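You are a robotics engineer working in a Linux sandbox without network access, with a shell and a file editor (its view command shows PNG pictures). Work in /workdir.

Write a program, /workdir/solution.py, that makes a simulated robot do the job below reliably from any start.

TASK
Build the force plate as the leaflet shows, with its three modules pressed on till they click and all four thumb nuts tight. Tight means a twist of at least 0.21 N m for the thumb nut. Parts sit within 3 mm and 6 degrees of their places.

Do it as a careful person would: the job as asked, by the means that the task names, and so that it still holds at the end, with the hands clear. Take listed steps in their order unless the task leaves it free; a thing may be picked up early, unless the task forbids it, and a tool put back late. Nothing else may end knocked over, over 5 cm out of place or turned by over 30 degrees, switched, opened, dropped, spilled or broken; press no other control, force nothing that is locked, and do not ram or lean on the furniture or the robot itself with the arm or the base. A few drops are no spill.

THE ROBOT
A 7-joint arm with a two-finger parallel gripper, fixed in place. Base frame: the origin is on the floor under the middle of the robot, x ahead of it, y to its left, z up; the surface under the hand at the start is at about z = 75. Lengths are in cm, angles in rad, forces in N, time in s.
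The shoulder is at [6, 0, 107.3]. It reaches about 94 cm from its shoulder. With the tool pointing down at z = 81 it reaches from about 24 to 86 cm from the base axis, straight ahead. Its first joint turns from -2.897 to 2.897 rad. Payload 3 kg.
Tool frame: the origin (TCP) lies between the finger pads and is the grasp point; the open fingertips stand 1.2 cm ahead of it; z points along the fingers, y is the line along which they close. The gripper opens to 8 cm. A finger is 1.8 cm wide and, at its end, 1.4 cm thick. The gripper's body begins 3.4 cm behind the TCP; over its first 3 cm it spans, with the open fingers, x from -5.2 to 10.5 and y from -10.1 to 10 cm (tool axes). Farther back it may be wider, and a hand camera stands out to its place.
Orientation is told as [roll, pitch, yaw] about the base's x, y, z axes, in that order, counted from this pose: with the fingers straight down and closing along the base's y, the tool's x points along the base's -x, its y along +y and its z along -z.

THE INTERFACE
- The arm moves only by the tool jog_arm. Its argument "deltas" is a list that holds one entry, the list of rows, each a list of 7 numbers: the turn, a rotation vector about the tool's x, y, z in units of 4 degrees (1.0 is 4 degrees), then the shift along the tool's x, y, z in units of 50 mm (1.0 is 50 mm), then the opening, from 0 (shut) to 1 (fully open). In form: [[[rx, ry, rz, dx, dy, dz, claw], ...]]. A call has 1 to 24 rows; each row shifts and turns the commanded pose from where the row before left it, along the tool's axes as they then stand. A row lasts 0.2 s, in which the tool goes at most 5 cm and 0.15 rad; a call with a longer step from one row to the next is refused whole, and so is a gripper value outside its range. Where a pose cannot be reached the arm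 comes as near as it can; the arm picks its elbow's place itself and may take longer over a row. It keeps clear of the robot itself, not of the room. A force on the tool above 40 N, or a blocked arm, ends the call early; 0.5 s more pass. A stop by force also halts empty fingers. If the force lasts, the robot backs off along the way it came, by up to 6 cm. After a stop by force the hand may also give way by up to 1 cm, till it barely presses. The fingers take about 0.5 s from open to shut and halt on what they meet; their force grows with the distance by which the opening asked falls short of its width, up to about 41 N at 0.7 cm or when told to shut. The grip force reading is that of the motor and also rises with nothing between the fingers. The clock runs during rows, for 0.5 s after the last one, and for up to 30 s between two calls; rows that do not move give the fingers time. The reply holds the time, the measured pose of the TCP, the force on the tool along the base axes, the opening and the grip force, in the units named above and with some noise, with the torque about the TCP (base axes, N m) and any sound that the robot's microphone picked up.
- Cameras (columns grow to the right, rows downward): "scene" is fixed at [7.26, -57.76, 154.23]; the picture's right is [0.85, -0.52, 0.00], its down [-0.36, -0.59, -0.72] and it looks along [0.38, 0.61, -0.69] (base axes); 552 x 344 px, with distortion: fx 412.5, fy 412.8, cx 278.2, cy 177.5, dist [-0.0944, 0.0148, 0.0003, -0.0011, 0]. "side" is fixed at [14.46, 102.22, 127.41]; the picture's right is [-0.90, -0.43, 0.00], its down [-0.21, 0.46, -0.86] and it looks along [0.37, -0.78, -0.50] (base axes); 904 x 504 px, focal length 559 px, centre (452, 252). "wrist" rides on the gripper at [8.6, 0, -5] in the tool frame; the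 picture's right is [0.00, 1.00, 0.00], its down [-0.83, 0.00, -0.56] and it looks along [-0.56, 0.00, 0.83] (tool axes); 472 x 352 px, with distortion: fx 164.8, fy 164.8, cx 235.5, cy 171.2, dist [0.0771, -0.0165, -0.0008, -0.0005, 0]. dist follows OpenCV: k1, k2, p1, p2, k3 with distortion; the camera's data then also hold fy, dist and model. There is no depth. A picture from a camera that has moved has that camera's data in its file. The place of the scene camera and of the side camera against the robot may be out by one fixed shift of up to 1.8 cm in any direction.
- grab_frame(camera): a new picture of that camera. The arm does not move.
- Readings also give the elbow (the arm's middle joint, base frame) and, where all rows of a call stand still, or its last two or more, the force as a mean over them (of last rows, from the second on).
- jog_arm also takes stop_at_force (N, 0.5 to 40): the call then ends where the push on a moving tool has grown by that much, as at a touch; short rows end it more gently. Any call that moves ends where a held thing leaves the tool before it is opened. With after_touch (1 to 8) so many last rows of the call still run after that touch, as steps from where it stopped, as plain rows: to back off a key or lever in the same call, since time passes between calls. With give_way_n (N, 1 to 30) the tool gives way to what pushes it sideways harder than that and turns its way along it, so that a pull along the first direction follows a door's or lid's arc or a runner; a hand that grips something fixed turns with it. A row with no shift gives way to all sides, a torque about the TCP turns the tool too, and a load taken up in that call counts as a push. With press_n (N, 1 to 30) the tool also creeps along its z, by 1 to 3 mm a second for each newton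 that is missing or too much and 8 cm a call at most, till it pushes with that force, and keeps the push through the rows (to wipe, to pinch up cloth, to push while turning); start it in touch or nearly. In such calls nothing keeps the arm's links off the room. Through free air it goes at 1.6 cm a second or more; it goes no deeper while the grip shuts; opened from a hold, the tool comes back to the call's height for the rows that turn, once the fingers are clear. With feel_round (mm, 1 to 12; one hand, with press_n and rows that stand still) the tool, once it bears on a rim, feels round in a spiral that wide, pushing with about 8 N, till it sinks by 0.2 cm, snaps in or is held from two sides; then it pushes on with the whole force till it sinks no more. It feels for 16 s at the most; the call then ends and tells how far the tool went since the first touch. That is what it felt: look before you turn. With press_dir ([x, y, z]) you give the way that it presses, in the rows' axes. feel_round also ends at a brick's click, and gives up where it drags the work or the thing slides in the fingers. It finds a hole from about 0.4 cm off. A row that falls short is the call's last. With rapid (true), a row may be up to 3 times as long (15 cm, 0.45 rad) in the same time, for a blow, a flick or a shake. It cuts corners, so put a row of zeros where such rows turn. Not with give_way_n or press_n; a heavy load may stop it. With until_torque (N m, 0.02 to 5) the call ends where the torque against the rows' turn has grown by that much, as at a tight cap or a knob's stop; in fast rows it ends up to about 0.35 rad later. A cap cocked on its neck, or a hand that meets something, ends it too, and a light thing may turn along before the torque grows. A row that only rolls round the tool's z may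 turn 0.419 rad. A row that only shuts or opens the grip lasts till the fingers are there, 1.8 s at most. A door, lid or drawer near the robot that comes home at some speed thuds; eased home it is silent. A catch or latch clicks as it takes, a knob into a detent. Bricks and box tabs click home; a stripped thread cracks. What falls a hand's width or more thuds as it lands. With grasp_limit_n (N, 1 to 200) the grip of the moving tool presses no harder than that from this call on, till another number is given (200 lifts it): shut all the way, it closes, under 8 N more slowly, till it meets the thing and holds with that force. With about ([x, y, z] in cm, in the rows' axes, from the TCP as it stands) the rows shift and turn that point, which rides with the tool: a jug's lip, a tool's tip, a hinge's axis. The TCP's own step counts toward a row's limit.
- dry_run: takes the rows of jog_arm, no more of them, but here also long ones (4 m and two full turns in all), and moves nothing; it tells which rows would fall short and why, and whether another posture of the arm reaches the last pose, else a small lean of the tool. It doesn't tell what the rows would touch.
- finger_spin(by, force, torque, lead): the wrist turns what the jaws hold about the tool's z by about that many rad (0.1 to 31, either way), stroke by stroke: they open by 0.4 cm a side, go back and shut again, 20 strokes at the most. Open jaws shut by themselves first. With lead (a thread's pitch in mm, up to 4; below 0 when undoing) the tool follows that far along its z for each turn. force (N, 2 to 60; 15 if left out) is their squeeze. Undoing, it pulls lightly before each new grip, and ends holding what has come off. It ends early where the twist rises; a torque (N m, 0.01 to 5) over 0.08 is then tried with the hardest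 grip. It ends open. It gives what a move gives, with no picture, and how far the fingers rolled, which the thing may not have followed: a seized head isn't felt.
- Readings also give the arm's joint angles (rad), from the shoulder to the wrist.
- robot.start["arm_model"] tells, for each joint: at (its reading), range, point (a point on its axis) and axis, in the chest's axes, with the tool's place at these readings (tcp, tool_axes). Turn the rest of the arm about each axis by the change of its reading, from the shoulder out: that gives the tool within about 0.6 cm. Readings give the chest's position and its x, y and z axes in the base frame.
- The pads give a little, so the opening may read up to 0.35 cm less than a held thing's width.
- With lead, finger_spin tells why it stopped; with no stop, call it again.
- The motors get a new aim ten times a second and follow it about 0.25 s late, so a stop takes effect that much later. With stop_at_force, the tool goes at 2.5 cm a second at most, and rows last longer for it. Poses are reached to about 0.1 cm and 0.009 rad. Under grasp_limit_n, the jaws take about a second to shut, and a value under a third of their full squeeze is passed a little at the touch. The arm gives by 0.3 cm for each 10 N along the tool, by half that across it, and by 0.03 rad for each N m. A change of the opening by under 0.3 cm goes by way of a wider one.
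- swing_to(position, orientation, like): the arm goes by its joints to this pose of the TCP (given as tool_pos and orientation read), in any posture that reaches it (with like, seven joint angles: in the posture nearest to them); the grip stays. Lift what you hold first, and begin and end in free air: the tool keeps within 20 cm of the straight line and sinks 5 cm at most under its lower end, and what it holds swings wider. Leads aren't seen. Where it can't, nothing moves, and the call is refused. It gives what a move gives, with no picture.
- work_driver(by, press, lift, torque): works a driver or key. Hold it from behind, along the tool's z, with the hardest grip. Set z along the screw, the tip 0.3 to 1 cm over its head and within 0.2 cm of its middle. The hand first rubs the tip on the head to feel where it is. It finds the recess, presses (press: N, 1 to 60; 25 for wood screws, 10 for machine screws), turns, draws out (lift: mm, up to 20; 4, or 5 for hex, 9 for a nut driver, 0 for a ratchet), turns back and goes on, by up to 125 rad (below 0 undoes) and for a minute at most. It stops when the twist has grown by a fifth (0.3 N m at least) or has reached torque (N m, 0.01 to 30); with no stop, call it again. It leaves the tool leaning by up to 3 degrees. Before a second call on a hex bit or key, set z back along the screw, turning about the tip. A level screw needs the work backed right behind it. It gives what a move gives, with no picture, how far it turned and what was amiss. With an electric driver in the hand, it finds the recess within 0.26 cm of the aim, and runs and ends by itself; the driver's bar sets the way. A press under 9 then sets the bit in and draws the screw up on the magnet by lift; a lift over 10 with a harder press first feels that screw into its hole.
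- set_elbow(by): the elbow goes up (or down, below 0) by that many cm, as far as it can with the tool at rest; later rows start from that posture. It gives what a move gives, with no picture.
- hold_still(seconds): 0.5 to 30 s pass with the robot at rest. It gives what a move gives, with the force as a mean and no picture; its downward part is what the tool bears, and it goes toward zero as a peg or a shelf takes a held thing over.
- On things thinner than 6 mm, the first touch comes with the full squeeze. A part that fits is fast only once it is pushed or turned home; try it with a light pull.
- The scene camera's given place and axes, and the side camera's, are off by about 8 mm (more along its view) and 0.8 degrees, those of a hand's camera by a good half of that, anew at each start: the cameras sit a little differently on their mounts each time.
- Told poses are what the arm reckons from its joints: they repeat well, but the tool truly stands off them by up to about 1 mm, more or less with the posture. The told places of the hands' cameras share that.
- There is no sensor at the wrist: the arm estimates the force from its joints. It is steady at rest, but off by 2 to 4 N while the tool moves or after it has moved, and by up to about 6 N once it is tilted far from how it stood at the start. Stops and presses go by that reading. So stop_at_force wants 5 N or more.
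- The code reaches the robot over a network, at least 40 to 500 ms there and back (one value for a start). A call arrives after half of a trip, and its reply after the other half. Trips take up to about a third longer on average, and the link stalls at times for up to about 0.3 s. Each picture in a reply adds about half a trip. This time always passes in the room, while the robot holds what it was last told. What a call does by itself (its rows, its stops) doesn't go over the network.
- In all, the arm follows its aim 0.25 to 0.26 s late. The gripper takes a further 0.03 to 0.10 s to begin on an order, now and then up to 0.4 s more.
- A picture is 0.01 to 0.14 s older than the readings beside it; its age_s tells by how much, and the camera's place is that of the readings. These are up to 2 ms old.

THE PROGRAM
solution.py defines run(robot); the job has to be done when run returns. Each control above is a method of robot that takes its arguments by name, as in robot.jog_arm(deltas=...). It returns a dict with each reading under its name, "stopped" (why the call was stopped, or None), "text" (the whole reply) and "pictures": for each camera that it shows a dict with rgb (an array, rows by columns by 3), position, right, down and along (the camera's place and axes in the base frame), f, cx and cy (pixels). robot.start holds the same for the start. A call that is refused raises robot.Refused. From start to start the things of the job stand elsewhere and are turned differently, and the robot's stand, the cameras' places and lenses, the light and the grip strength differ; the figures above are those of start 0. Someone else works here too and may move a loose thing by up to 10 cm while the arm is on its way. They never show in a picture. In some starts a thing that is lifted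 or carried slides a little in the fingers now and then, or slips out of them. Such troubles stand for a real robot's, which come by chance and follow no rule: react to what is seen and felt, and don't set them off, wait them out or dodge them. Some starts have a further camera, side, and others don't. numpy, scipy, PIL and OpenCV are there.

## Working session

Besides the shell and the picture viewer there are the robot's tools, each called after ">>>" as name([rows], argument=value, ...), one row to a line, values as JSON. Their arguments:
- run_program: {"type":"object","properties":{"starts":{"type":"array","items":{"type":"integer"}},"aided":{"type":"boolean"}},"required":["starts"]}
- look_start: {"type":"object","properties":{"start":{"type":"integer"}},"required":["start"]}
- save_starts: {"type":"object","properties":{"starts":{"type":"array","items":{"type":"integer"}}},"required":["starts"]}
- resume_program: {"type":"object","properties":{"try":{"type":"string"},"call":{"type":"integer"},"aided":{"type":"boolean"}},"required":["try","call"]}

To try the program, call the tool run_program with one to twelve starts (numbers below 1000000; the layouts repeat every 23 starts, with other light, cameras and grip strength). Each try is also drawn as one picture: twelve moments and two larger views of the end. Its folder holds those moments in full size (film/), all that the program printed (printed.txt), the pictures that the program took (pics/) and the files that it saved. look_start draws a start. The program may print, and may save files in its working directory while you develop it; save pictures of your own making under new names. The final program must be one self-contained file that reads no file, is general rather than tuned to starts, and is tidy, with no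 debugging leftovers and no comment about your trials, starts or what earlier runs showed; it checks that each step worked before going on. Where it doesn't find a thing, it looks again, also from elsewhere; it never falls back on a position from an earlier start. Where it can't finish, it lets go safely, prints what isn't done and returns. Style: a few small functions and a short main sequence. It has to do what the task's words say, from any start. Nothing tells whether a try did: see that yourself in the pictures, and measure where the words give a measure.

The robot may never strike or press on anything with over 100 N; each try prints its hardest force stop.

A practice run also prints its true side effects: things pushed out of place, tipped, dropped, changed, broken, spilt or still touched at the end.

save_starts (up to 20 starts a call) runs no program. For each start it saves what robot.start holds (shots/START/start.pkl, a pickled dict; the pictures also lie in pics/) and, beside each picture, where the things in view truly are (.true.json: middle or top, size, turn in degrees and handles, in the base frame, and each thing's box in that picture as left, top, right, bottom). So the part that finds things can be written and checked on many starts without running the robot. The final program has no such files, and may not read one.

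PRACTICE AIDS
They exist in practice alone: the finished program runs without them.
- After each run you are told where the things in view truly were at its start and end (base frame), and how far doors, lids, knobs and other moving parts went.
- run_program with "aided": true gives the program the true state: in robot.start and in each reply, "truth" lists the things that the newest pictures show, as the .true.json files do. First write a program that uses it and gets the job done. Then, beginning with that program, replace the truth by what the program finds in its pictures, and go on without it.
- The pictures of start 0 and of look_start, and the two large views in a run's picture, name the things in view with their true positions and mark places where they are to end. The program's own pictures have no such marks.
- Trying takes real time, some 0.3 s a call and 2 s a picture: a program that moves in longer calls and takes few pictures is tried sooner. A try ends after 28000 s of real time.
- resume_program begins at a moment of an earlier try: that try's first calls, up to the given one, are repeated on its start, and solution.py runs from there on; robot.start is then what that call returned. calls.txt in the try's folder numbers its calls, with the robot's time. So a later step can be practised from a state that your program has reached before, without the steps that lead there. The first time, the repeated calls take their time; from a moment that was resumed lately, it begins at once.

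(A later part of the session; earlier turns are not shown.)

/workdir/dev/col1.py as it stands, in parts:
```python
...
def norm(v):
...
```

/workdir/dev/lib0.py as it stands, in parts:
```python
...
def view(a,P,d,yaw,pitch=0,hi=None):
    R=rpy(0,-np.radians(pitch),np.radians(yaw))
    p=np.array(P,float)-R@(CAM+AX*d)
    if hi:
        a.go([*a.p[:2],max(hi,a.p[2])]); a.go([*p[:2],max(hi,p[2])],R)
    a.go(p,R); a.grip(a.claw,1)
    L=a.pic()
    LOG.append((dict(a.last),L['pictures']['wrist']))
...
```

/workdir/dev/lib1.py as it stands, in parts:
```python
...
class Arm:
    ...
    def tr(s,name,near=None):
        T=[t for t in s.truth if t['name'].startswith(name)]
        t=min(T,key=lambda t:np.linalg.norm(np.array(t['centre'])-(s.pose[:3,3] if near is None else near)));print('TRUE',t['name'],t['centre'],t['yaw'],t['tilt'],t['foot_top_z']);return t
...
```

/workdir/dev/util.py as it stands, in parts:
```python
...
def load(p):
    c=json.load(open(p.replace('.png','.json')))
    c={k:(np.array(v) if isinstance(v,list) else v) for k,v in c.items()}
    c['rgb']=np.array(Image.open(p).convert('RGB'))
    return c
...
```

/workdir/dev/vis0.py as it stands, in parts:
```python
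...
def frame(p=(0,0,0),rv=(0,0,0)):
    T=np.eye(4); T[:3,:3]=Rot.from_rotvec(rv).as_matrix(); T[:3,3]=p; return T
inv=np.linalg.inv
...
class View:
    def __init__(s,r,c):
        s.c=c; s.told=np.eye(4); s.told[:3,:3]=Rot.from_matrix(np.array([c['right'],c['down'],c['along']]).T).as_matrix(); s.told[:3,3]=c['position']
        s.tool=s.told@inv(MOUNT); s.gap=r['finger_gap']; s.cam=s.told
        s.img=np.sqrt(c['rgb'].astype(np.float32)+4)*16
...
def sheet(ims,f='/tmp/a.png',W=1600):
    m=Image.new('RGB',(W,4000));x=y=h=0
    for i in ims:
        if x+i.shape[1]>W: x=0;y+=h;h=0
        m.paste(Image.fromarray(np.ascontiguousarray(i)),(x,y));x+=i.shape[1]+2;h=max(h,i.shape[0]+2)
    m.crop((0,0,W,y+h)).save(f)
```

View /tmp/a.png

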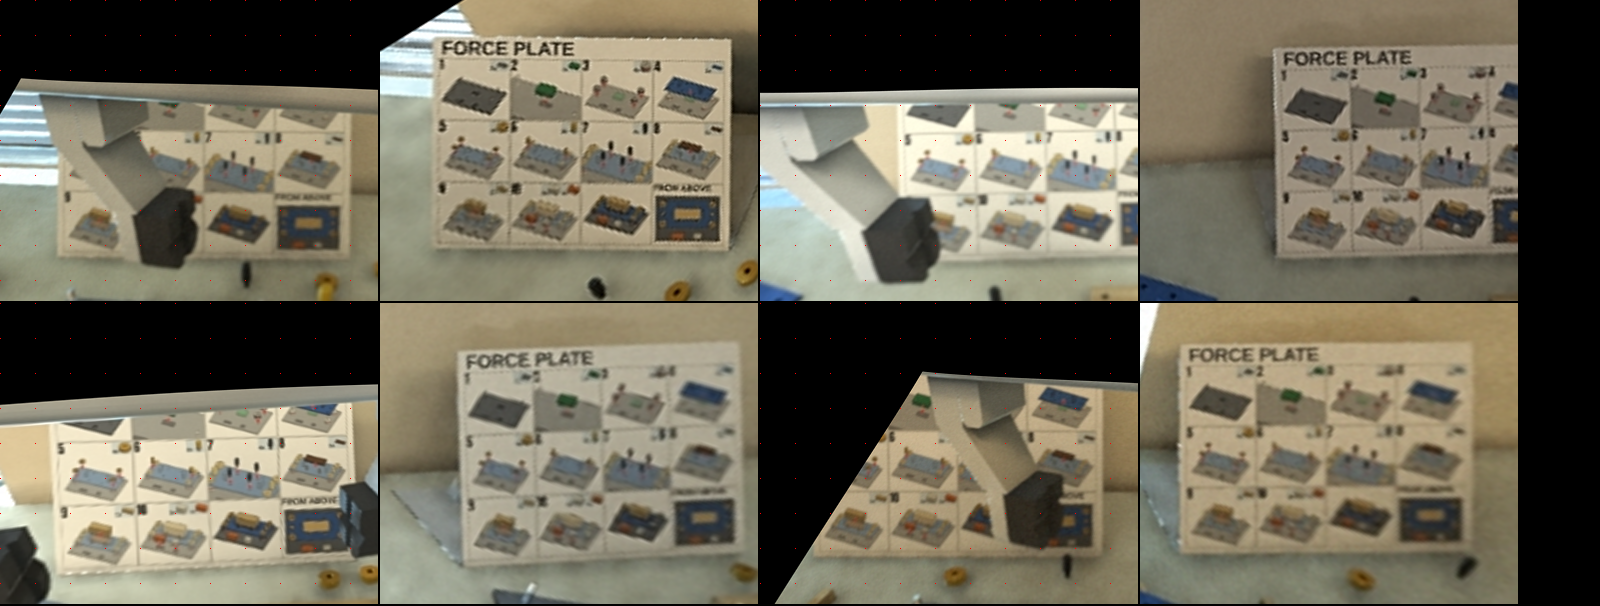

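```bash
mkdir -p /workdir/src; cd /workdir/src; cat > p1.py <<'E'
"""Build the force plate as its leaflet shows.

Lengths are in cm and angles in degrees. A pose is a 4 x 4 matrix in the robot's base frame;
the origin of a part is the middle of its underside.
"""
from dataclasses import dataclass
from functools import cached_property, lru_cache
from itertools import product

import cv2
import numpy as np
from numpy.linalg import inv, norm
from scipy.optimize import least_squares
from scipy.spatial.transform import Rotation

TABLE = 75.0


# ---------------------------------------------------------------- geometry

def shift(x=0.0, y=0.0, z=0.0):
    pose = np.eye(4)
    pose[:3, 3] = x, y, z
    return pose


def turn(x=0.0, y=0.0, z=0.0):
    pose = np.eye(4)
    pose[:3, :3] = cv2.Rodrigues(np.radians([float(x), y, z]))[0]
    return pose


def nudge(step):
    return shift(*step[:3]) @ turn(*step[3:])


def step_between(a, b):
    """The shift and the rotation vector that lead from pose a to pose b, in a's axes."""
    pose = inv(a) @ b
    return np.r_[pose[:3, 3], Rotation.from_matrix(pose[:3, :3]).as_rotvec(degrees=True)]


def apply(pose, points):
    return np.asarray(points) @ pose[:3, :3].T + pose[:3, 3]


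def heading(vector):
    return np.degrees(np.arctan2(vector[1], vector[0]))


class Prism:
    """A convex upright prism. A mark is only an outline on a surface, such as a hole's rim."""

    def __init__(self, outline, bottom, top, smooth=False):
        self.smooth, self.mark, self.sides = smooth, top == bottom, len(outline)
        n, i = self.sides, np.arange(len(outline))
        j = (i + 1) % n
        outward = (outline[j] - outline) @ [[0, -1, 0], [1, 0, 0]]
        outward /= norm(outward, axis=1, keepdims=True)
        self.normals = np.vstack([outward, [0, 0, 1], [0, 0, -1]])
        self.offsets = np.r_[(outward[:, :2] * outline).sum(1), top, -bottom]
        self.corners = np.c_[np.tile(outline, (2, 1)), np.repeat([top, bottom], n)]
        self.edges = self.corners[np.r_[np.c_[i, j], np.c_[i, j] + n, np.c_[j, j + n]]]
        self.edge_faces = np.c_[np.tile(i, 3), np.r_[np.repeat([n, n + 1], n), j]]

    def edges_facing(self, eye):
        front = (self.normals @ eye > self.offsets)[self.edge_faces]
        seen = front.any(1)
        if self.smooth:
            seen[2 * self.sides:] &= ~front[2 * self.sides:].all(1)
        if self.mark:
            seen[self.sides:] = False
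            seen &= front[:, 1]
        return self.edges[seen]

    def hides(self, eye, points, margin):
        slope = (points - eye) @ self.normals.T + 1e-12
        crossing = (self.offsets + margin - self.normals @ eye) / slope
        enter = np.where(slope < 0, crossing, 0).max(1, initial=0)
        leave = np.where(slope > 0, crossing, 1).min(1, initial=1)
        return (enter < leave) & (not self.mark)


def box(length, width, bottom, top, x=0.0, y=0.0):
    square = np.array([[1, 1], [-1, 1], [-1, -1], [1, -1]])
    return Prism(square * [length / 2, width / 2] + [x, y], bottom, top)


def rod(width, bottom, top, x=0.0, y=0.0, sides=24):
    angles = (np.arange(sides) + 0.5) * 2 * np.pi / sides
    outline = np.c_[np.cos(angles), np.sin(angles)] * width / 2 + [x, y]
    return Prism(outline, bottom, top, smooth=True)


def hole(width, z, x=0.0, y=0.0):
    return rod(width, z, z, x, y, sides=12)


# ---------------------------------------------------------------- the kit

# Tests on the logarithms of brightness (v), red/green (r) and blue/green (b), less the table's.
COLOURS = {
    "table": lambda v, r, b: (v > -0.75) & (abs(r + 0.5 * b) < 0.025) & (b > -0.13) & (b < 0.06),
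    "paper": lambda v, r, b: (v > -0.25) & (r + 0.5 * b > 0.035) & (r < 0.11) & (b > -0.055),
    "grey": lambda v, r, b: (v > -1.0) & (v < -0.1) & (r < -0.02) & (b > 0.1) & (b < 0.28),
    "blue": lambda v, r, b: (r < -0.05) & (b > 0.28),
    "green": lambda v, r, b: (v > -1.2) & (r < -0.2) & (b < 0.1),
    "orange": lambda v, r, b: (r + 0.2 * b > 0.19) & (b < -0.3),
    "yellow": lambda v, r, b: (r + 0.2 * b < 0.19) & (r > -0.1) & (r + 0.55 * b < -0.09),
    "wood": lambda v, r, b: (v > -1.1) & (abs(r + 0.55 * b) < 0.075) & (b < -0.11) & (b > -0.5),
    "brown": lambda v, r, b: (v < -0.4) & (r > 0.1) & (r + 0.55 * b > 0.075) & (b > -0.35),
    "black": lambda v, r, b: (v < -0.85) & (abs(r) < 0.14) & (abs(b - 0.05) < 0.22),
    "white": lambda v, r, b: (v > -0.4) & (r + 0.6 * b > 0.025) & (abs(r) < 0.08) & (b > 0),
    "steel": lambda v, r, b: (v > -1.2) & (r + 0.6 * b > 0.025) & (r > -0.045) & (b > -0.15),
}
# How tall a thing of each colour stands on the table.
HEIGHTS = {"steel": 2.2, "white": 2.6, "grey": 1.2, "brown": 1.2, "green": 1.8, "wood": 2.6,
           "yellow": 3.0, "orange": 3.0, "black": 3.7, "blue": 4.0, "table": 0.0}

STUDS = list(product((-10.5, 10.5), (-4.2, 4.2)))
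SENSOR_HOLES = [(-10.5, 0.0), (10.5, 0.0)]
PEG_HOLES = list(product((-3.6, 3.6), (-3.05, 3.05)))
UPRIGHT = (np.eye(4),)
ON_TABLE = (2, 2, 0.03, 0.2, 0.2, 20)


@dataclass(eq=False)
class Kind:
    name: str
    colour: str
    shape: list                 # prisms; the first one has the colour
    grips: tuple = ()           # (x, z, heading of the closing line, width)
    entry: float = 0.0          # how far above its seat it meets its stud, hole or fence
    rests: tuple = UPRIGHT      # the ways it can lie on the table
    play: tuple = ON_TABLE      # how freely it shifts and turns where it lies
    round: bool = False
    clicks: bool = False

    @cached_property
    def middle(self):
        return self.shape[0].corners.mean(0)

    @cached_property
    def size(self):
        return np.ptp(self.shape[0].corners, axis=0)


LEAFLET = Kind("leaflet", "paper", [box(30.2, 42, -0.2, 0, x=16.4)], rests=(turn(y=-60),))
BASE = Kind("base", "grey",
            [box(27, 19, 0.3, 1.2), box(3.32, 1.31, 1.2, 1.98, 0, 2),
             box(3.84, 1.06, 1.2, 1.98, -4.2, -7.4), box(1.86, 1.48, 1.2, 1.98, 4.2, -7.4)]
            + [rod(0.74, 1.2, 5.2, x, y + 2, sides=12) for x, y in STUDS])
AMPLIFIER = Kind("amplifier module", "green", [box(4.9, 3.5, 0, 1.78)],
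                 ((0, 1.45, 90, 3.6), (0, 1.45, 0, 5.0)), entry=0.8, clicks=True)
BATTERY = Kind("battery module", "orange", [box(5.1, 2.5, 0, 2.98)],
               ((0, 2.2, 0, 5.2), (0, 2.2, 90, 2.6)), entry=0.8, clicks=True)
RADIO = Kind("radio module", "white", [box(3.3, 2.5, 0, 2.58)],
             ((0, 2.0, 0, 3.4), (0, 2.0, 90, 2.6)), entry=0.8, clicks=True)
RING = Kind("load ring", "steel", [rod(3.4, 0, 2.2), hole(0.85, 2.2)],
            ((0, 1.5, 0, 3.4),), entry=4.0, round=True)
DECK = Kind("deck plate", "blue",
            [box(25, 11.6, 0, 0.6)] + [box(1.15, 2.95, 0.6, 3.2, x) for x in (-6.35, 6.35)]
            + [hole(0.9, 0.6, x, y) for x, y in STUDS + SENSOR_HOLES + PEG_HOLES],
            ((-6.35, 2.1, 0, 1.2), (6.35, 2.1, 0, 1.2)), entry=1.8,
            rests=(shift(z=2.2),), play=(2, 2, 2, 10, 10, 20))
NUT = Kind("thumb nut", "yellow", [rod(2.95, 0.4, 1.6), hole(0.82, 1.6)],
           ((0, 1.35, 0, 2.9),), entry=1.2, round=True)
SENSOR = Kind("vibration sensor", "yellow", [rod(1.62, 1.65, 4.2), rod(1.9, 1.2, 1.65), rod(0.65, 0, 1.2)],
              ((0, 3.3, 0, 1.65),), entry=1.2, round=True,
              rests=(np.eye(4), shift(-2.9, 0, 1.03) @ turn(y=93)))
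PEG = Kind("fence peg", "black", [rod(1.4, 1.3, 3.7), rod(0.65, 0, 1.3)],
           ((0, 2.9, 0, 1.35),), entry=1.3, round=True,
           rests=(np.eye(4), shift(-2.5, 0, 0.7) @ turn(y=90)))
BOARD = Kind("backing board", "brown", [box(11.15, 4.35, 0, 1.2)], ((0, 1.35, 90, 4.4),), entry=2.6)
PINE = Kind("pine test piece", "wood", [box(11.15, 4.35, 0, 4.38)], ((0, 3.2, 90, 4.4),), entry=1.4)

# The leaflet's steps: each part, what carries it, and its seat there.
STEPS = ([(AMPLIFIER, BASE, shift(0, 2, 1.2))]
         + [(RING, BASE, shift(x, y + 2, 1.2)) for x, y in STUDS]
         + [(DECK, BASE, shift(0, 2, 3.4))]
         + [(NUT, BASE, shift(x, y + 2, 4.0)) for x, y in STUDS]
         + [(SENSOR, DECK, shift(x, y, -0.6)) for x, y in SENSOR_HOLES]
         + [(PEG, DECK, shift(x, y, -0.7)) for x, y in PEG_HOLES]
         + [(BOARD, DECK, shift(z=0.6)), (PINE, DECK, shift(z=1.8))]
         + [(BATTERY, BASE, shift(-4.2, -7.4, 1.2)), (RADIO, BASE, shift(4.2, -7.4, 1.2))])


# ---------------------------------------------------------------- seeing

CAMERA = shift(8.63, 0, -5.09) @ turn(y=-34.2) @ turn(z=90)


def fingers(gap):
    """Prisms that cover the fingers in a picture, in the tool's frame."""
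    return [prism for side in (-1, 1)
            for prism in (box(2.2, 1.8, -1.2, 1.4, 0, side * (gap / 2 + 0.7)),
                          box(2.6, 3.2, -6, -1.2, 0, side * (gap / 2 + 1.6)))]


@lru_cache(maxsize=None)
def pixel_rays(rows, columns, fx, fy, cx, cy, distortion):
    pixels = np.dstack(np.meshgrid(np.arange(columns) + 0.5, np.arange(rows) + 0.5))
    matrix = np.array([[fx, 0, cx], [0, fy, cy], [0, 0, 1]])
    flat = cv2.undistortPoints(pixels.reshape(-1, 1, 2), matrix, np.array(distortion))
    return np.dstack([flat.reshape(rows, columns, 2), np.ones((rows, columns))])


class View:
    """A picture of the wrist camera, with the poses of the camera and of the tool."""

    def __init__(self, picture, gap, correction, table_tone=None):
        self.told = shift(*picture["position"])
        axes = np.transpose([picture[axis] for axis in ("right", "down", "along")])
        self.told[:3, :3] = Rotation.from_matrix(axes).as_matrix()
        self.camera, self.tool = self.told @ correction, self.told @ inv(CAMERA)
        self.lens = (picture["f"], picture.get("fy", picture["f"]), picture["cx"], picture["cy"],
                     tuple(picture.get("dist", np.zeros(5))))
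        self.rgb = np.float32(picture["rgb"])
        self.size = np.array(self.rgb.shape[1::-1])
        self.fingers = fingers(gap)
        self.table_tone = table_tone
        self.labels = lru_cache(self.label)

    def pixels(self, points):
        fx, fy, cx, cy, (k1, k2, p1, p2, _) = self.lens
        local = (points - self.camera[:3, 3]) @ self.camera[:3, :3]
        x, y = local[:, :2].T / np.maximum(local[:, 2], 0.1)
        r = np.minimum(x * x + y * y, 4)
        gain = 1 + k1 * r + k2 * r * r
        return np.transpose([(x * gain + 2 * p1 * x * y + p2 * (r + 2 * x * x)) * fx + cx - 0.5,
                             (y * gain + 2 * p2 * x * y + p1 * (r + 2 * y * y)) * fy + cy - 0.5])

    @cached_property
    def slopes(self):
        """For each pixel, how far its ray runs while it sinks by 1 cm."""
        rays = pixel_rays(*self.rgb.shape[:2], *self.lens) @ self.camera[:3, :3].T
        return np.float32(rays / np.maximum(-rays[..., 2:], 1e-3))

    def ground(self, where, z):
        """The points at height z that the pixels show."""
        return self.camera[:3, 3] + self.slopes[where] * np.expand_dims(self.camera[2, 3] - z, -1)

    def outline(self, prism, pose):
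        return cv2.convexHull(np.float32(self.pixels(apply(pose, prism.corners))).clip(-2000, 2000))[:, 0]

    def cover(self, shape, pose):
        mask = np.zeros(self.rgb.shape[:2], np.uint8)
        for prism in shape:
            cv2.fillConvexPoly(mask, np.int32(self.outline(prism, pose).round()), 1)
        return mask

    @cached_property
    def open(self):
        """The pixels that the gripper does not hide."""
        mask = self.cover(self.fingers, self.tool) == 0
        mask[-16:] = False
        return mask

    @cached_property
    def tones(self):
        """Brightness and hue of each pixel against the table around it."""
        log = np.log(cv2.GaussianBlur(self.rgb, (0, 0), 0.7) + 8)
        tone = log @ np.float32([[0, 1, 0], [1, -1, -1], [0, 0, 1]])
        plain = cv2.morphologyEx(log, cv2.MORPH_GRADIENT, np.ones((5, 5))).max(2) < 0.08
        plain &= self.open & (norm(self.slopes, axis=2) < 2.2)
        if self.table_tone is None:
            bright = tone[..., 0] > np.percentile(tone[plain][:, 0], 95) - 0.25
            self.table_tone = np.median(tone[plain & bright], axis=0)
        table = self.table_tone
        for tolerance in ((0.45, 0.03, 0.06), (0.15, 0.02, 0.04)):
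            weight = plain & (abs(tone - table) < tolerance).all(2)
            usual = np.median(tone[weight], axis=0) if weight.sum() > 500 else self.table_tone
            sums = cv2.blur(cv2.blur(np.dstack([tone, weight]) * weight[..., None], (71, 71)), (71, 71))
            table = (sums[..., :3] + 0.01 * usual) / (sums[..., 3:] + 0.01)
        return cv2.split(np.float32(tone - table))

    def shows(self, colour):
        return COLOURS[colour](*self.tones) & self.open

    def label(self, kind):
        """Per pixel: 0 hidden, 1 something else, 2 a backdrop for this kind, 3 its own colour."""
        own = np.uint8(self.shows(kind.colour))
        if kind is LEAFLET:
            own = cv2.morphologyEx(cv2.medianBlur(own, 3), cv2.MORPH_CLOSE, np.ones((21, 21)))
            return (2 + own) * self.open
        backdrop = self.shows("table") | self.shows("grey") | self.shows("blue")
        return np.uint8(np.where(cv2.medianBlur(own, 3), 3, 1 + backdrop) * self.open)


def overlap(view, kind, pose):
    """From 0 to 1: how well the part's outline matches a patch of its colour."""
    if (apply(inv(view.camera) @ pose, kind.shape[0].corners)[:, 2] < 2).any():
        return 0.0
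    outline = view.outline(kind.shape[0], pose)
    area = cv2.contourArea(outline)
    rim = int(np.clip(0.3 * area ** 0.5, 2, 12))
    low, high = np.int32(np.clip([outline.min(0) - rim, outline.max(0) + rim + 2], 0, view.size))
    if (high <= low).any():
        return 0.0
    zone = np.zeros((high - low)[::-1], np.uint8)
    polygon = np.int32((outline - low) * 16)
    cv2.polylines(zone, [polygon], True, 4, 2 * rim, shift=4)
    cv2.fillConvexPoly(zone, polygon, 8, shift=4)
    zone += view.labels(kind)[low[1]:high[1], low[0]:high[0]]
    _, around, inside = np.bincount(zone.ravel(), minlength=12).reshape(3, 4)
    match = inside[3] / (max(inside[1:].sum(), 0.6 * area) + around[3] + 1)
    return match * min(1.0, around[2] / (0.4 * around[1:].sum() + 1))


def climb(score, pose, kind):
    """Shift and turn a resting part, in ever smaller steps, while its score rises."""
    stride = np.r_[[kind.size.max() / 6] * 3, 8, 8, 8] * (np.array(kind.play) > 1)
    if kind.round and pose[2, 2] > 0.9:
        stride[5] = 0
    steps = [sign * step for step in np.diag(stride) if step.any() for sign in (1, -1)]
    best = score(pose)
    for scale in 0.5 ** np.arange(6 if kind.size.max() > 20 else 4):
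        improved = True
        while improved:
            improved = False
            for step in steps:
                middle = shift(*apply(pose, kind.middle))
                trial = middle @ nudge(step * scale) @ inv(middle) @ pose
                value = score(trial)
                if value > best:
                    best, pose, improved = value, trial, True
    return best, pose


def hole_depth(view, kind, pose):
    """How much darker the middle of the part's top is than the rest of it."""
    top = kind.shape[0].corners[0, 2]
    points = np.vstack([hole(0.3, top).corners, hole(1.8, top).corners])
    columns, rows = np.int32(view.pixels(apply(pose, points)).round().clip(0, view.size - 1)).T
    middle, ring = view.tones[0][rows, columns].reshape(2, -1)
    return np.median(ring) - middle.min()


def spot(view, kind, floor=lambda point: TABLE):
    """Rough (score, pose) for each patch of colour that could be a part of this kind."""
    found = []
    own = np.uint8(view.labels(kind) == 3)
    for contour in cv2.findContours(own, cv2.RETR_EXTERNAL, cv2.CHAIN_APPROX_SIMPLE)[0]:
        if cv2.contourArea(contour) < 2 * np.sort(kind.size)[1:].prod():
            continue
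        patch = cv2.drawContours(np.zeros_like(own), [contour], 0, 1, -1)
        depth = cv2.distanceTransform(np.pad(patch, 1), cv2.DIST_L2, 3)[1:-1, 1:-1]
        core = depth > 0.8 * depth.max()
        for rest in kind.rests:
            middle = apply(rest, kind.middle)
            z = floor(view.ground(core, TABLE + 2).mean(0))
            point = np.median(view.ground(core, z + middle[2]), axis=0)
            if norm(point[:2]) > 115:
                continue
            yaws = range(0, 360, 20) if rest[2, 2] < 0.9 else [0] if kind.round else range(0, 180, 20)
            trials = [shift(*point) @ turn(z=yaw) @ shift(*-middle) @ rest for yaw in yaws]
            scores = [overlap(view, kind, trial) for trial in trials]
            if max(scores) > 0.15:
                found.append(climb(lambda pose: overlap(view, kind, pose), trials[np.argmax(scores)], kind))
    return sorted(found, key=lambda item: -item[0])


def edge_points(view, shape, pose, others):
    """Points on the edges that the camera can see, in the part's frame, and their directions."""
    eye = apply(inv(pose), view.camera[:3, 3])
    start, end = np.vstack([prism.edges_facing(eye) for prism in shape]).transpose(1, 0, 2)
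    lengths = norm(view.pixels(apply(pose, start)) - view.pixels(apply(pose, end)), axis=1)
    counts = np.int32(np.clip(lengths / 2.5, 1, 60))
    along = np.repeat(end - start, counts, axis=0)
    share = np.concatenate([(np.arange(count) + 0.5) / count for count in counts])
    points = np.repeat(start, counts, axis=0) + along * share[:, None]
    pixels = view.pixels(apply(pose, points))
    seen = (pixels > 5).all(1) & (pixels < view.size - (6, 18)).all(1)
    blinds = [(shape, pose, -0.03), (view.fingers, view.tool, 0)]
    for prisms, place, margin in blinds + [(kind.shape, place, 0.2) for kind, place in others]:
        local = inv(place) @ pose
        for prism in prisms:
            seen &= ~prism.hides(apply(local, eye), apply(local, points), margin)
    return points[seen], along[seen]


def find_edges(view, shape, pose, others, reach):
    """Search the picture across each edge point: (points, pixels found, normals, weights)."""
    points, along = edge_points(view, shape, pose, others)
    pixels = view.pixels(apply(pose, points))
    tangent = view.pixels(apply(pose, points + 1e-3 * along)) - pixels
    tangent /= norm(tangent, axis=1, keepdims=True) + 1e-12
    normal = tangent @ [[0, 1], [-1, 0]]
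    across, beside = (abs(axis @ pixels.T - (axis * pixels).sum(1)[:, None]) for axis in (normal, tangent))
    alone = ~((across < 3) & (beside < 1.5) & (across > 0.5 * beside + 0.2)).any(1)
    points, pixels, tangent, normal = points[alone], pixels[alone], tangent[alone], normal[alone]
    if not len(points):
        return points, pixels, normal, np.zeros(0)
    offsets = np.arange(-reach - 1, reach + 1.01, 0.25)
    lines = pixels[:, None] + offsets[:, None] * normal[:, None]
    image = 16 * np.sqrt(view.rgb + 4)
    profile = np.mean([cv2.remap(image, np.float32(lines + k * tangent[:, None]), None, cv2.INTER_CUBIC)
                       for k in (-0.7, 0, 0.7)], axis=0)
    contrast = norm(profile[:, 6:] - profile[:, :-6], axis=2)
    before, here, after, offsets = contrast[:, :-2], contrast[:, 1:-1], contrast[:, 2:], offsets[4:-4]
    peaks = here * ((here > before) & (here >= after) & (here > 8))
    best = np.arange(len(points)), (peaks * np.exp(-0.5 * (offsets / reach) ** 2)).argmax(1)
    fine = ((before - after)[best] / ((before - 2 * here + after)[best] - 1e-6)).clip(-1, 1) / 8
    return points, pixels + normal * (offsets[best] + fine)[:, None], normal, np.minimum(peaks[best] / 30, 1)


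def misses(view, pose, edges):
    points, pixels, normal, _ = edges
    return ((view.pixels(apply(pose, points)) - pixels) * normal).sum(1)


def fit(views, kind, pose, play, axes=np.eye(4), others=(), reaches=(6, 4, 2.5, 2)):
    """Lay the part's edges on those in the pictures: (share of the edges that match, pose).

    play tells how far it may shift along and turn about each of the given axes.
    """
    pivot = axes.copy()
    pivot[:3, 3] = apply(pose, kind.middle)
    rest, x = inv(pivot) @ pose, np.zeros(6)

    def placed(x):
        return pivot @ nudge(x * play) @ rest

    def errors(x):
        return np.concatenate([0.5 * x] + [misses(view, placed(x), found) * found[3] for view, found in edges])

    for reach in reaches:
        edges = [(view, find_edges(view, kind.shape, placed(x), others, reach)) for view in views]
        x = least_squares(errors, x, loss="soft_l1", f_scale=reach / 5, max_nfev=15).x
    hits = np.concatenate([(abs(misses(view, placed(x), found)) < 1) & (found[3] > 0) for view, found in edges])
    return hits.sum() / (len(hits) + 3), placed(x)
E
cd ../dev; cat > t1.py <<'E'
import sys,pickle,time;sys.path.insert(0,'/workdir/src')
from p1 import *
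from vis0 import sheet
PAL={'table':(90,90,90),'steel':(0,255,255),'white':(255,255,255),'grey':(130,130,200),'blue':(0,0,255),'green':(0,200,0),'wood':(200,170,110),'brown':(110,40,20),'yellow':(255,255,0),'orange':(255,120,0),'black':(255,0,255)}
def views(run,n=None,first=3):
    L=pickle.load(open(f'/workdir/runs/{run}/log.pkl','rb'))[:n];v=View(L[first][1],8,np.eye(4));v.tones
    return [View(l[1],l[0]['finger_gap'],np.eye(4),v.table_tone) for l in L],L
def paint(v):
    im=np.zeros((352,472,3),np.uint8)
    for k,c in PAL.items(): im[v.shows(k)]=c
    return im[::-1,::-1]
if __name__=='__main__':
  ims=[]
  for a in sys.argv[1:]:
    s,i=a.split(':');v=views('011_start'+s)[0][int(i)]
    ims+=[np.uint8(v.rgb)[::-1,::-1],paint(v),np.dstack([np.uint8(v.labels(LEAFLET)**2*28)]*3)[::-1,::-1]]
  sheet(ims,W=1430)
E
export OMP_NUM_THREADS=1; python t1.py 6:7 12:3 1:8 7:3
```

```text
(no output)
```

View /tmp/a.png

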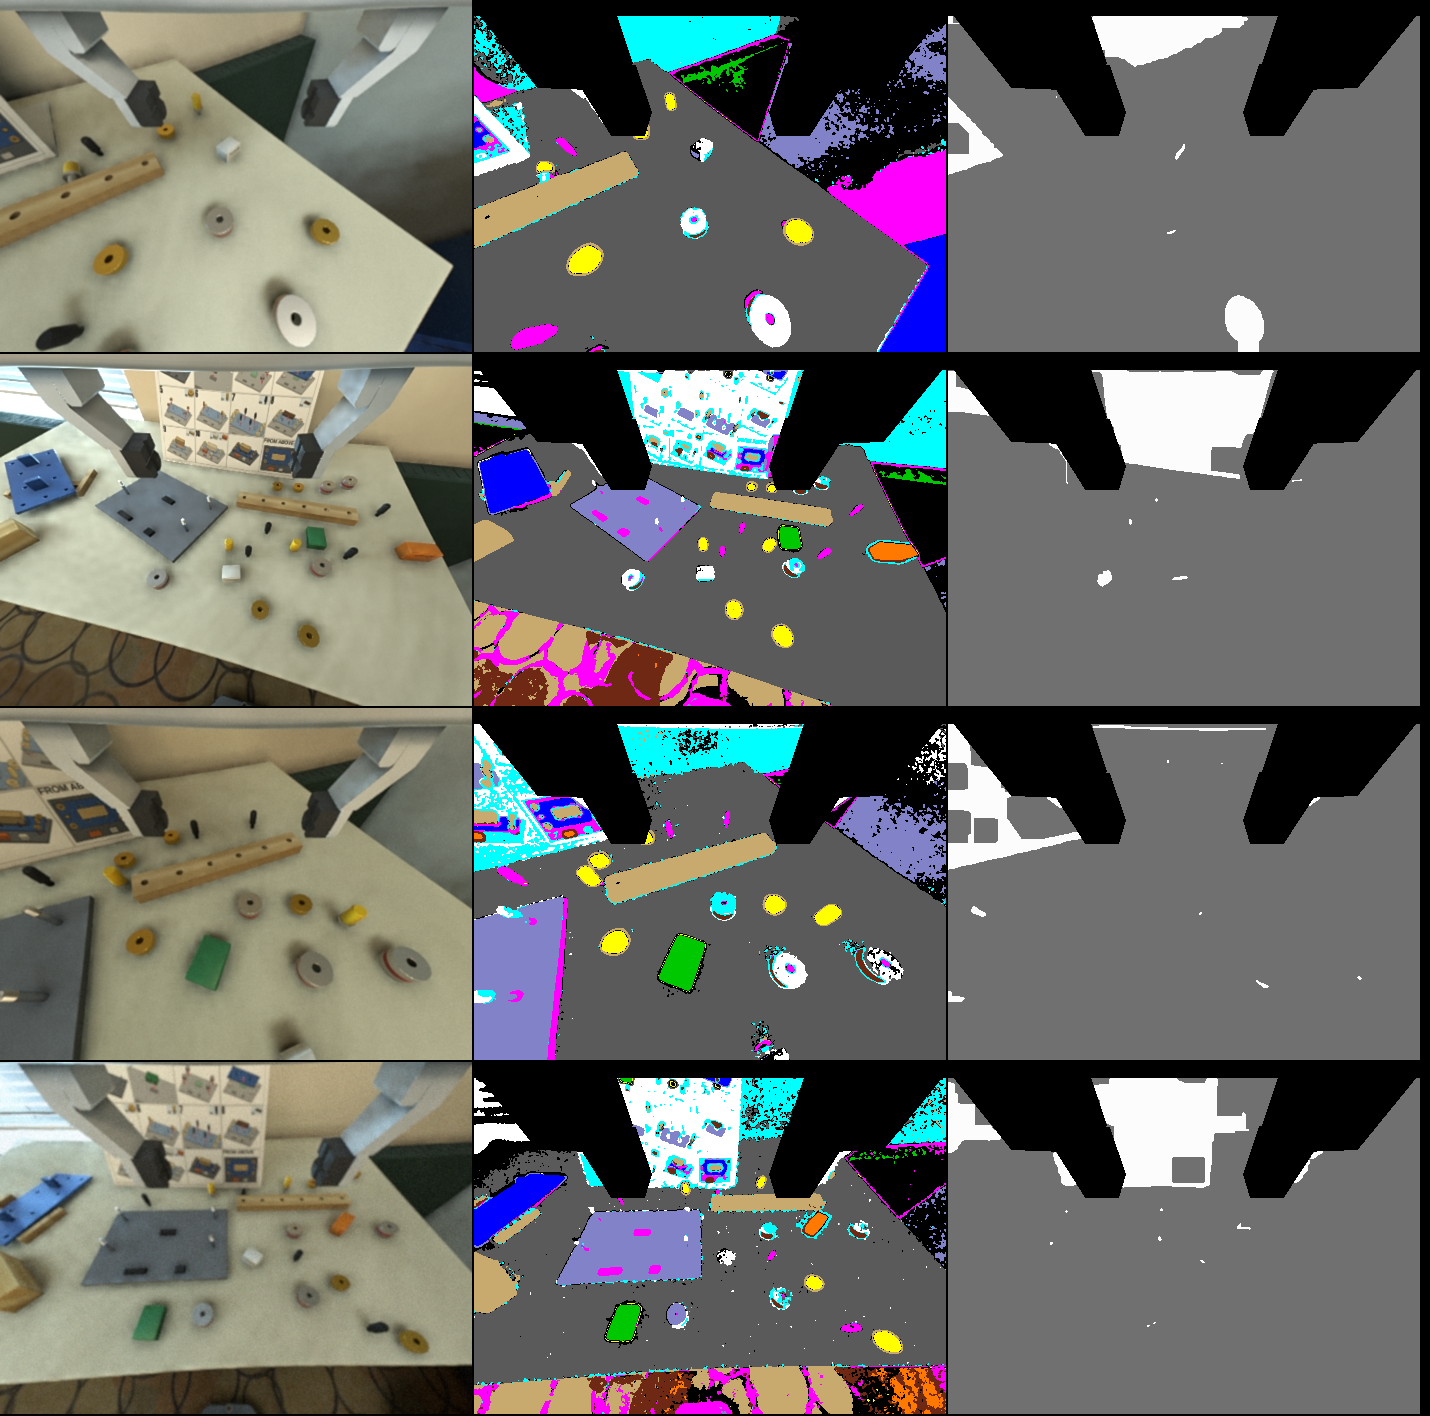

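```bash
cd /workdir/dev; export OMP_NUM_THREADS=1; cat > t2.py <<'E'
from t1 import *
ims=[]
for run,i in (('011_start6',14),('011_start6',15),('011_start12',1)):
    v=views(run)[0][i];g=8 if i!=15 else 0
    for x in (0.9,):
        Y,Z=np.meshgrid(np.arange(-10,10,.025),np.arange(-8,4,.025));P=apply(v.tool,np.c_[0*Y.ravel()+x,Y.ravel(),Z.ravel()])
        im=cv2.remap(np.uint8(255*(v.rgb/255)**.7),np.float32(v.pixels(P).reshape(*Y.shape,2)),None,cv2.INTER_CUBIC)
        for a in range(0,800,40):
            cv2.putText(im,str(a//40-10),(a-5,475),0,.4,(255,0,0))
            for b in range(0,480,40): cv2.circle(im,(a,b),1,(255,0,0),-1);cv2.putText(im,str(b//40-8),(0,b+4),0,.4,(255,0,0))
        ims.append(im)
sheet(ims,W=1610)
E
python t2.py
```

```text
(no output)
```

View /tmp/a.png

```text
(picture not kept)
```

```bash
cd /workdir/src; export OMP_NUM_THREADS=1; python - <<'E'
s=open('p1.py').read()
s=s.replace('''            for prism in (box(2.2, 1.8, -1.2, 1.4, 0, side * (gap / 2 + 0.7)),
                          box(2.6, 3.2, -6, -1.2, 0, side * (gap / 2 + 1.6)))]''','''            for prism in (box(2.1, 1.8, -0.9, 1.2, 0, side * (gap / 2 + 0.7)),
                          box(2.1, 1.8, -1.8, -0.6, 0, side * (gap / 2 + 1.4)),
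                          box(2.4, 2.0, -4.0, -1.4, 0, side * (gap / 2 + 1.8)))]''')
open('p1.py','w').write(s)
E
cat >> p1.py <<'E'


def calibrate(views, base):
    """Find how the camera truly sits on the hand from views of the base: (correction, base)."""
    play = np.array([0.5, 0.5, 0.5, 0.5, 0.5, 0.5, 2, 2, 10])

    def placed(x):
        step = x * play
        for view in views:
            view.camera = view.told @ nudge(step[:6])
        return base @ shift(*step[6:8]) @ turn(z=step[8])

    def errors(x):
        pose = placed(x)
        return np.concatenate([0.5 * x] + [misses(view, pose, found) * found[3] for view, found in edges])

    x = np.zeros(9)
    for reach in (3, 2):
        pose, edges = placed(x), []
        for view in views:
            rough = climb(lambda trial: overlap(view, BASE, trial), pose, BASE)[1]
            close = fit([view], BASE, rough, [0.5] * 5 + [3], reaches=(8, 5, 3))[1]
            edges.append((view, find_edges(view, BASE.shape, close, (), reach)))
        x = least_squares(errors, x, loss="soft_l1", f_scale=reach / 5).x
    return nudge((x * play)[:6]), placed(x)
E
cd ../dev; cat > t3.py <<'E'
from t1 import *
C={}
for s in (1,2,5,6,7,8,12,16,17,18):
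    V,L=views(f'011_start{s}');t=time.time()
    c=sorted([h for v in V[:6] for h in spot(v,BASE)],key=lambda h:-h[0]);T=c[0][1]
    r=[fit([V[11]],BASE,spot(V[11],BASE)[0][1]@turn(z=a),[.5]*5+[3]) for a in(0,180)];T=max(r,key=lambda h:h[0])[1];t1=time.time()-t
    corr,T=calibrate(V[10:14],T);tr=[q for q in L[11][2] if q['name'].startswith('force')][0]
    print(s,[round(h[0],2) for h in c[:5]],[round(h[0],2) for h in r],step_between(np.eye(4),corr).round(2),T[:2,3].round(2),round(heading(T[:,0]),1),tr['centre'],tr['yaw'],[round(fit([v],BASE,T,[.01]*6,reaches=(2,))[0],2) for v in V[10:14]],round(t1,1),round(time.time()-t,1))
    C[s]=corr,T
pickle.dump(C,open('cal11.pkl','wb'))
E
python t3.py | sed 's/np.float64//g'
```

```text
Traceback (most recent call last):
  File "/workdir/dev/t3.py", line 6, in <module>
    r=[fit([V[11]],BASE,spot(V[11],BASE)[0][1]@turn(z=a),[.5]*5+[3]) for a in(0,180)];T=max(r,key=lambda h:h[0])[1];t1=time.time()-t
       ~~~^^^^^^^^^^^^^^^^^^^^^^^^^^^^^^^^^^^^^^^^^^^^^^^^^^^^^^^^^^
  File "/workdir/src/p1.py", line 429, in fit
    edges = [(view, find_edges(view, kind.shape, placed(x), others, reach)) for view in views]
                    ~~~~~~~~~~^^^^^^^^^^^^^^^^^^^^^^^^^^^^^^^^^^^^^^^^^^^^
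  File "/workdir/src/p1.py", line 405, in find_edges
    return points, pixels + normal * (offsets[best] + fine)[:, None], normal, np.minimum(peaks[best] / 30, 1)
                                      ~~~~~~~^^^^^^
IndexError: too many indices for array: array is 1-dimensional, but 2 were indexed
```

```bash
cd /workdir/dev; export OMP_NUM_THREADS=1; sed -i 's/(offsets\[best\] + fine)/(offsets[best[1]] + fine)/' ../src/p1.py; grep -c "def calibrate" ../src/p1.py; python t3.py | sed 's/np.float64//g'
```

```text
1
1 [(0.92), (0.91), (0.89), (0.89), (0.73)] [(0.5), (0.9)] [ 0.5   0.24  0.14  0.09 -1.87  1.72] [42.11 46.2 ] -47.9 [42.1, 46.2, 77.6] -46.0 [(0.81), (0.85), (0.87), (0.91)] 0.7 1.4
2 [(0.94), (0.93), (0.93), (0.8), (0.77)] [(0.88), (0.52)] [-0.23  0.35  0.14  0.36 -0.65  0.52] [37.32 39.56] 136.2 [37.3, 39.5, 77.6] 137.0 [(0.92), (0.89), (0.93), (0.92)] 0.6 1.4
5 [(0.92), (0.91), (0.91), (0.91), (0.33)] [(0.49), (0.9)] [ 0.26  0.86  0.61 -0.12 -0.04 -0.35] [50.18 49.61] -44.9 [50.2, 49.6, 77.6] -45.0 [(0.85), (0.89), (0.89), (0.91)] 0.6 1.3
6 [(0.92), (0.91), (0.91), (0.79), (0.65)] [(0.48), (0.88)] [-0.2   0.23  0.12  0.13  0.38  0.02] [38.2  46.68] -48.2 [38.2, 46.6, 77.6] -48.0 [(0.83), (0.87), (0.87), (0.87)] 0.7 1.3
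7 [(0.91), (0.91), (0.91), (0.8), (0.35)] [(0.52), (0.88)] [ 0.27  0.27  0.28 -0.25  0.3   0.01] [35.34 49.5 ] -44.5 [35.4, 49.5, 77.6] -45.0 [(0.81), (0.87), (0.81), (0.87)] 0.6 1.2
8 [(0.97), (0.93), (0.92), (0.92), (0.76)] [(0.56), (0.94)] [ 0.43 -0.   -0.04  0.13  0.18 -0.4 ] [45.19 19.64] -91.3 [45.2, 19.7, 77.6] -92.0 [(0.95), (0.92), (0.95), (0.91)] 0.6 1.2
12 [(0.94), (0.91), (0.88), (0.88), (0.32)] [(0.56), (0.92)] [-0.98 -0.2  -0.13  0.06  0.79 -0.93] [63.39 31.85] -110.9 [63.5, 31.7, 77.6] -112.0 [(0.95), (0.92), (0.95), (0.93)] 0.6 1.3
16 [(0.9), (0.9), (0.89), (0.89), (0.49)] [(0.12), (0.14)] [-1.16  0.24 -0.85  0.21  1.91 -3.14] [47.26 35.9 ] 180.0 [47.3, 35.9, 77.6] -3.0 [(0.49), (0.47), (0.49), (0.57)] 0.7 1.6
17 [(0.92), (0.91), (0.91), (0.9), (0.57)] [(0.45), (0.37)] [-0.05  0.39  0.3  -0.11 -0.1  -0.54] [47.25 35.15] 132.1 [47.3, 35.1, 77.6] -48.0 [(0.58), (0.46), (0.56), (0.53)] 0.7 1.6
18 [(0.94), (0.9), (0.89), (0.88), (0.7)] [(0.41), (0.91)] [ 0.08 -0.27 -0.12 -0.15 -0.9   0.58] [40.54 39.63] -108.9 [40.5, 39.6, 77.6] -108.0 [(0.88), (0.9), (0.93), (0.88)] 0.7 1.5
```

```bash
cd /workdir/dev; export OMP_NUM_THREADS=1; sed -i 's/\[0.5\] \* 5 + \[3\], reaches=(8, 5, 3))/[1] * 5 + [3], reaches=(12, 8, 5, 3))/' ../src/p1.py; cat > t3.py <<'E'
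from t1 import *
C={}
for s in (1,2,5,6,7,8,12,16,17,18):
    V,L=views(f'011_start{s}');t=time.time()
    c=sorted([h for v in V[:6] for h in spot(v,BASE)],key=lambda h:-h[0]);T=c[0][1]
    W=V[10:14]+[v for v in V[:6] if overlap(v,BASE,T)>.6]
    r=[sum(fit([v],BASE,T@turn(z=a),[1]*5+[3],reaches=(12,8,5,3))[0] for v in W) for a in(0,180)];T=T@turn(z=180*np.argmax(r));t1=time.time()-t
    corr,T=calibrate(W,T);tr=[q for q in L[11][2] if q['name'].startswith('force')][0]
    print(s,np.round(r,2),step_between(np.eye(4),corr).round(2),T[:2,3].round(2),round(heading(T[:,0]),1),tr['centre'],tr['yaw'],[round(fit([v],BASE,T,[.01]*6,reaches=(2,))[0],2) for v in W],round(t1,1),round(time.time()-t,1))
    C[s]=corr,T
pickle.dump(C,open('cal11.pkl','wb'))
E
python t3.py | sed 's/np.float64//g'
```

```text
1 [3.51 6.81] [-0.    0.21  0.11 -0.03 -0.55 -0.2 ] [42.1  46.22] -45.6 [42.1, 46.2, 77.6] -46.0 [(0.83), (0.9), (0.88), (0.91), (0.9), (0.95), (0.94), (0.93)] 1.2 2.7
2 [7.03 4.33] [-0.45  0.27  0.28  0.42 -0.1  -0.05] [37.32 39.56] 137.0 [37.3, 39.5, 77.6] 137.0 [(0.92), (0.88), (0.92), (0.92), (0.88), (0.94), (0.97), (0.95)] 1.2 2.6
5 [3.89 6.12] [ 0.17  0.36  1.34 -0.12  0.14 -0.29] [50.18 49.62] -44.9 [50.2, 49.6, 77.6] -45.0 [(0.86), (0.9), (0.87), (0.9), (0.91), (0.93), (0.94), (0.93)] 1.2 2.6
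6 [3.89 7.05] [-0.27  0.11  0.25  0.04  0.54 -0.03] [38.23 46.66] -48.1 [38.2, 46.6, 77.6] -48.0 [(0.85), (0.89), (0.85), (0.92), (0.91), (0.96), (0.97), (0.91)] 1.1 2.3
7 [3.93 6.73] [ 0.33  0.06  0.53 -0.36  0.13  0.38] [35.35 49.48] -45.0 [35.4, 49.5, 77.6] -45.0 [(0.84), (0.88), (0.84), (0.86), (0.88), (0.94), (0.93), (0.89)] 1.0 2.5
8 [4.24 7.32] [ 0.5   0.1  -0.22  0.08 -0.02 -0.06] [45.19 19.63] -91.7 [45.2, 19.7, 77.6] -92.0 [(0.95), (0.93), (0.96), (0.92), (0.9), (0.96), (0.96), (0.9)] 1.3 2.9
12 [4.18 6.25] [-0.75 -0.19 -0.25 -0.1   0.22 -0.38] [63.39 31.86] -111.6 [63.5, 31.7, 77.6] -112.0 [(0.94), (0.92), (0.91), (0.93), (0.92), (0.95), (0.93), (0.98)] 1.2 2.8
16 [7.35 4.3 ] [-0.47  0.15 -0.68  0.28  0.14 -0.25] [47.28 35.91] -3.4 [47.3, 35.9, 77.6] -3.0 [(0.91), (0.93), (0.94), (0.93), (0.95), (0.97), (0.95), (0.99)] 1.3 2.9
17 [3.43 6.79] [-0.07  0.25  0.49 -0.14 -0.12 -0.1 ] [47.26 35.12] -48.3 [47.3, 35.1, 77.6] -48.0 [(0.87), (0.91), (0.86), (0.91), (0.87), (0.95), (0.96), (0.92)] 1.3 2.9
18 [4.1  6.87] [-0.13  0.26 -0.86 -0.09 -0.39 -0.14] [40.54 39.64] -108.0 [40.5, 39.6, 77.6] -108.0 [(0.91), (0.91), (0.93), (0.9), (0.93), (0.96), (0.94), (0.87)] 1.3 2.9
```

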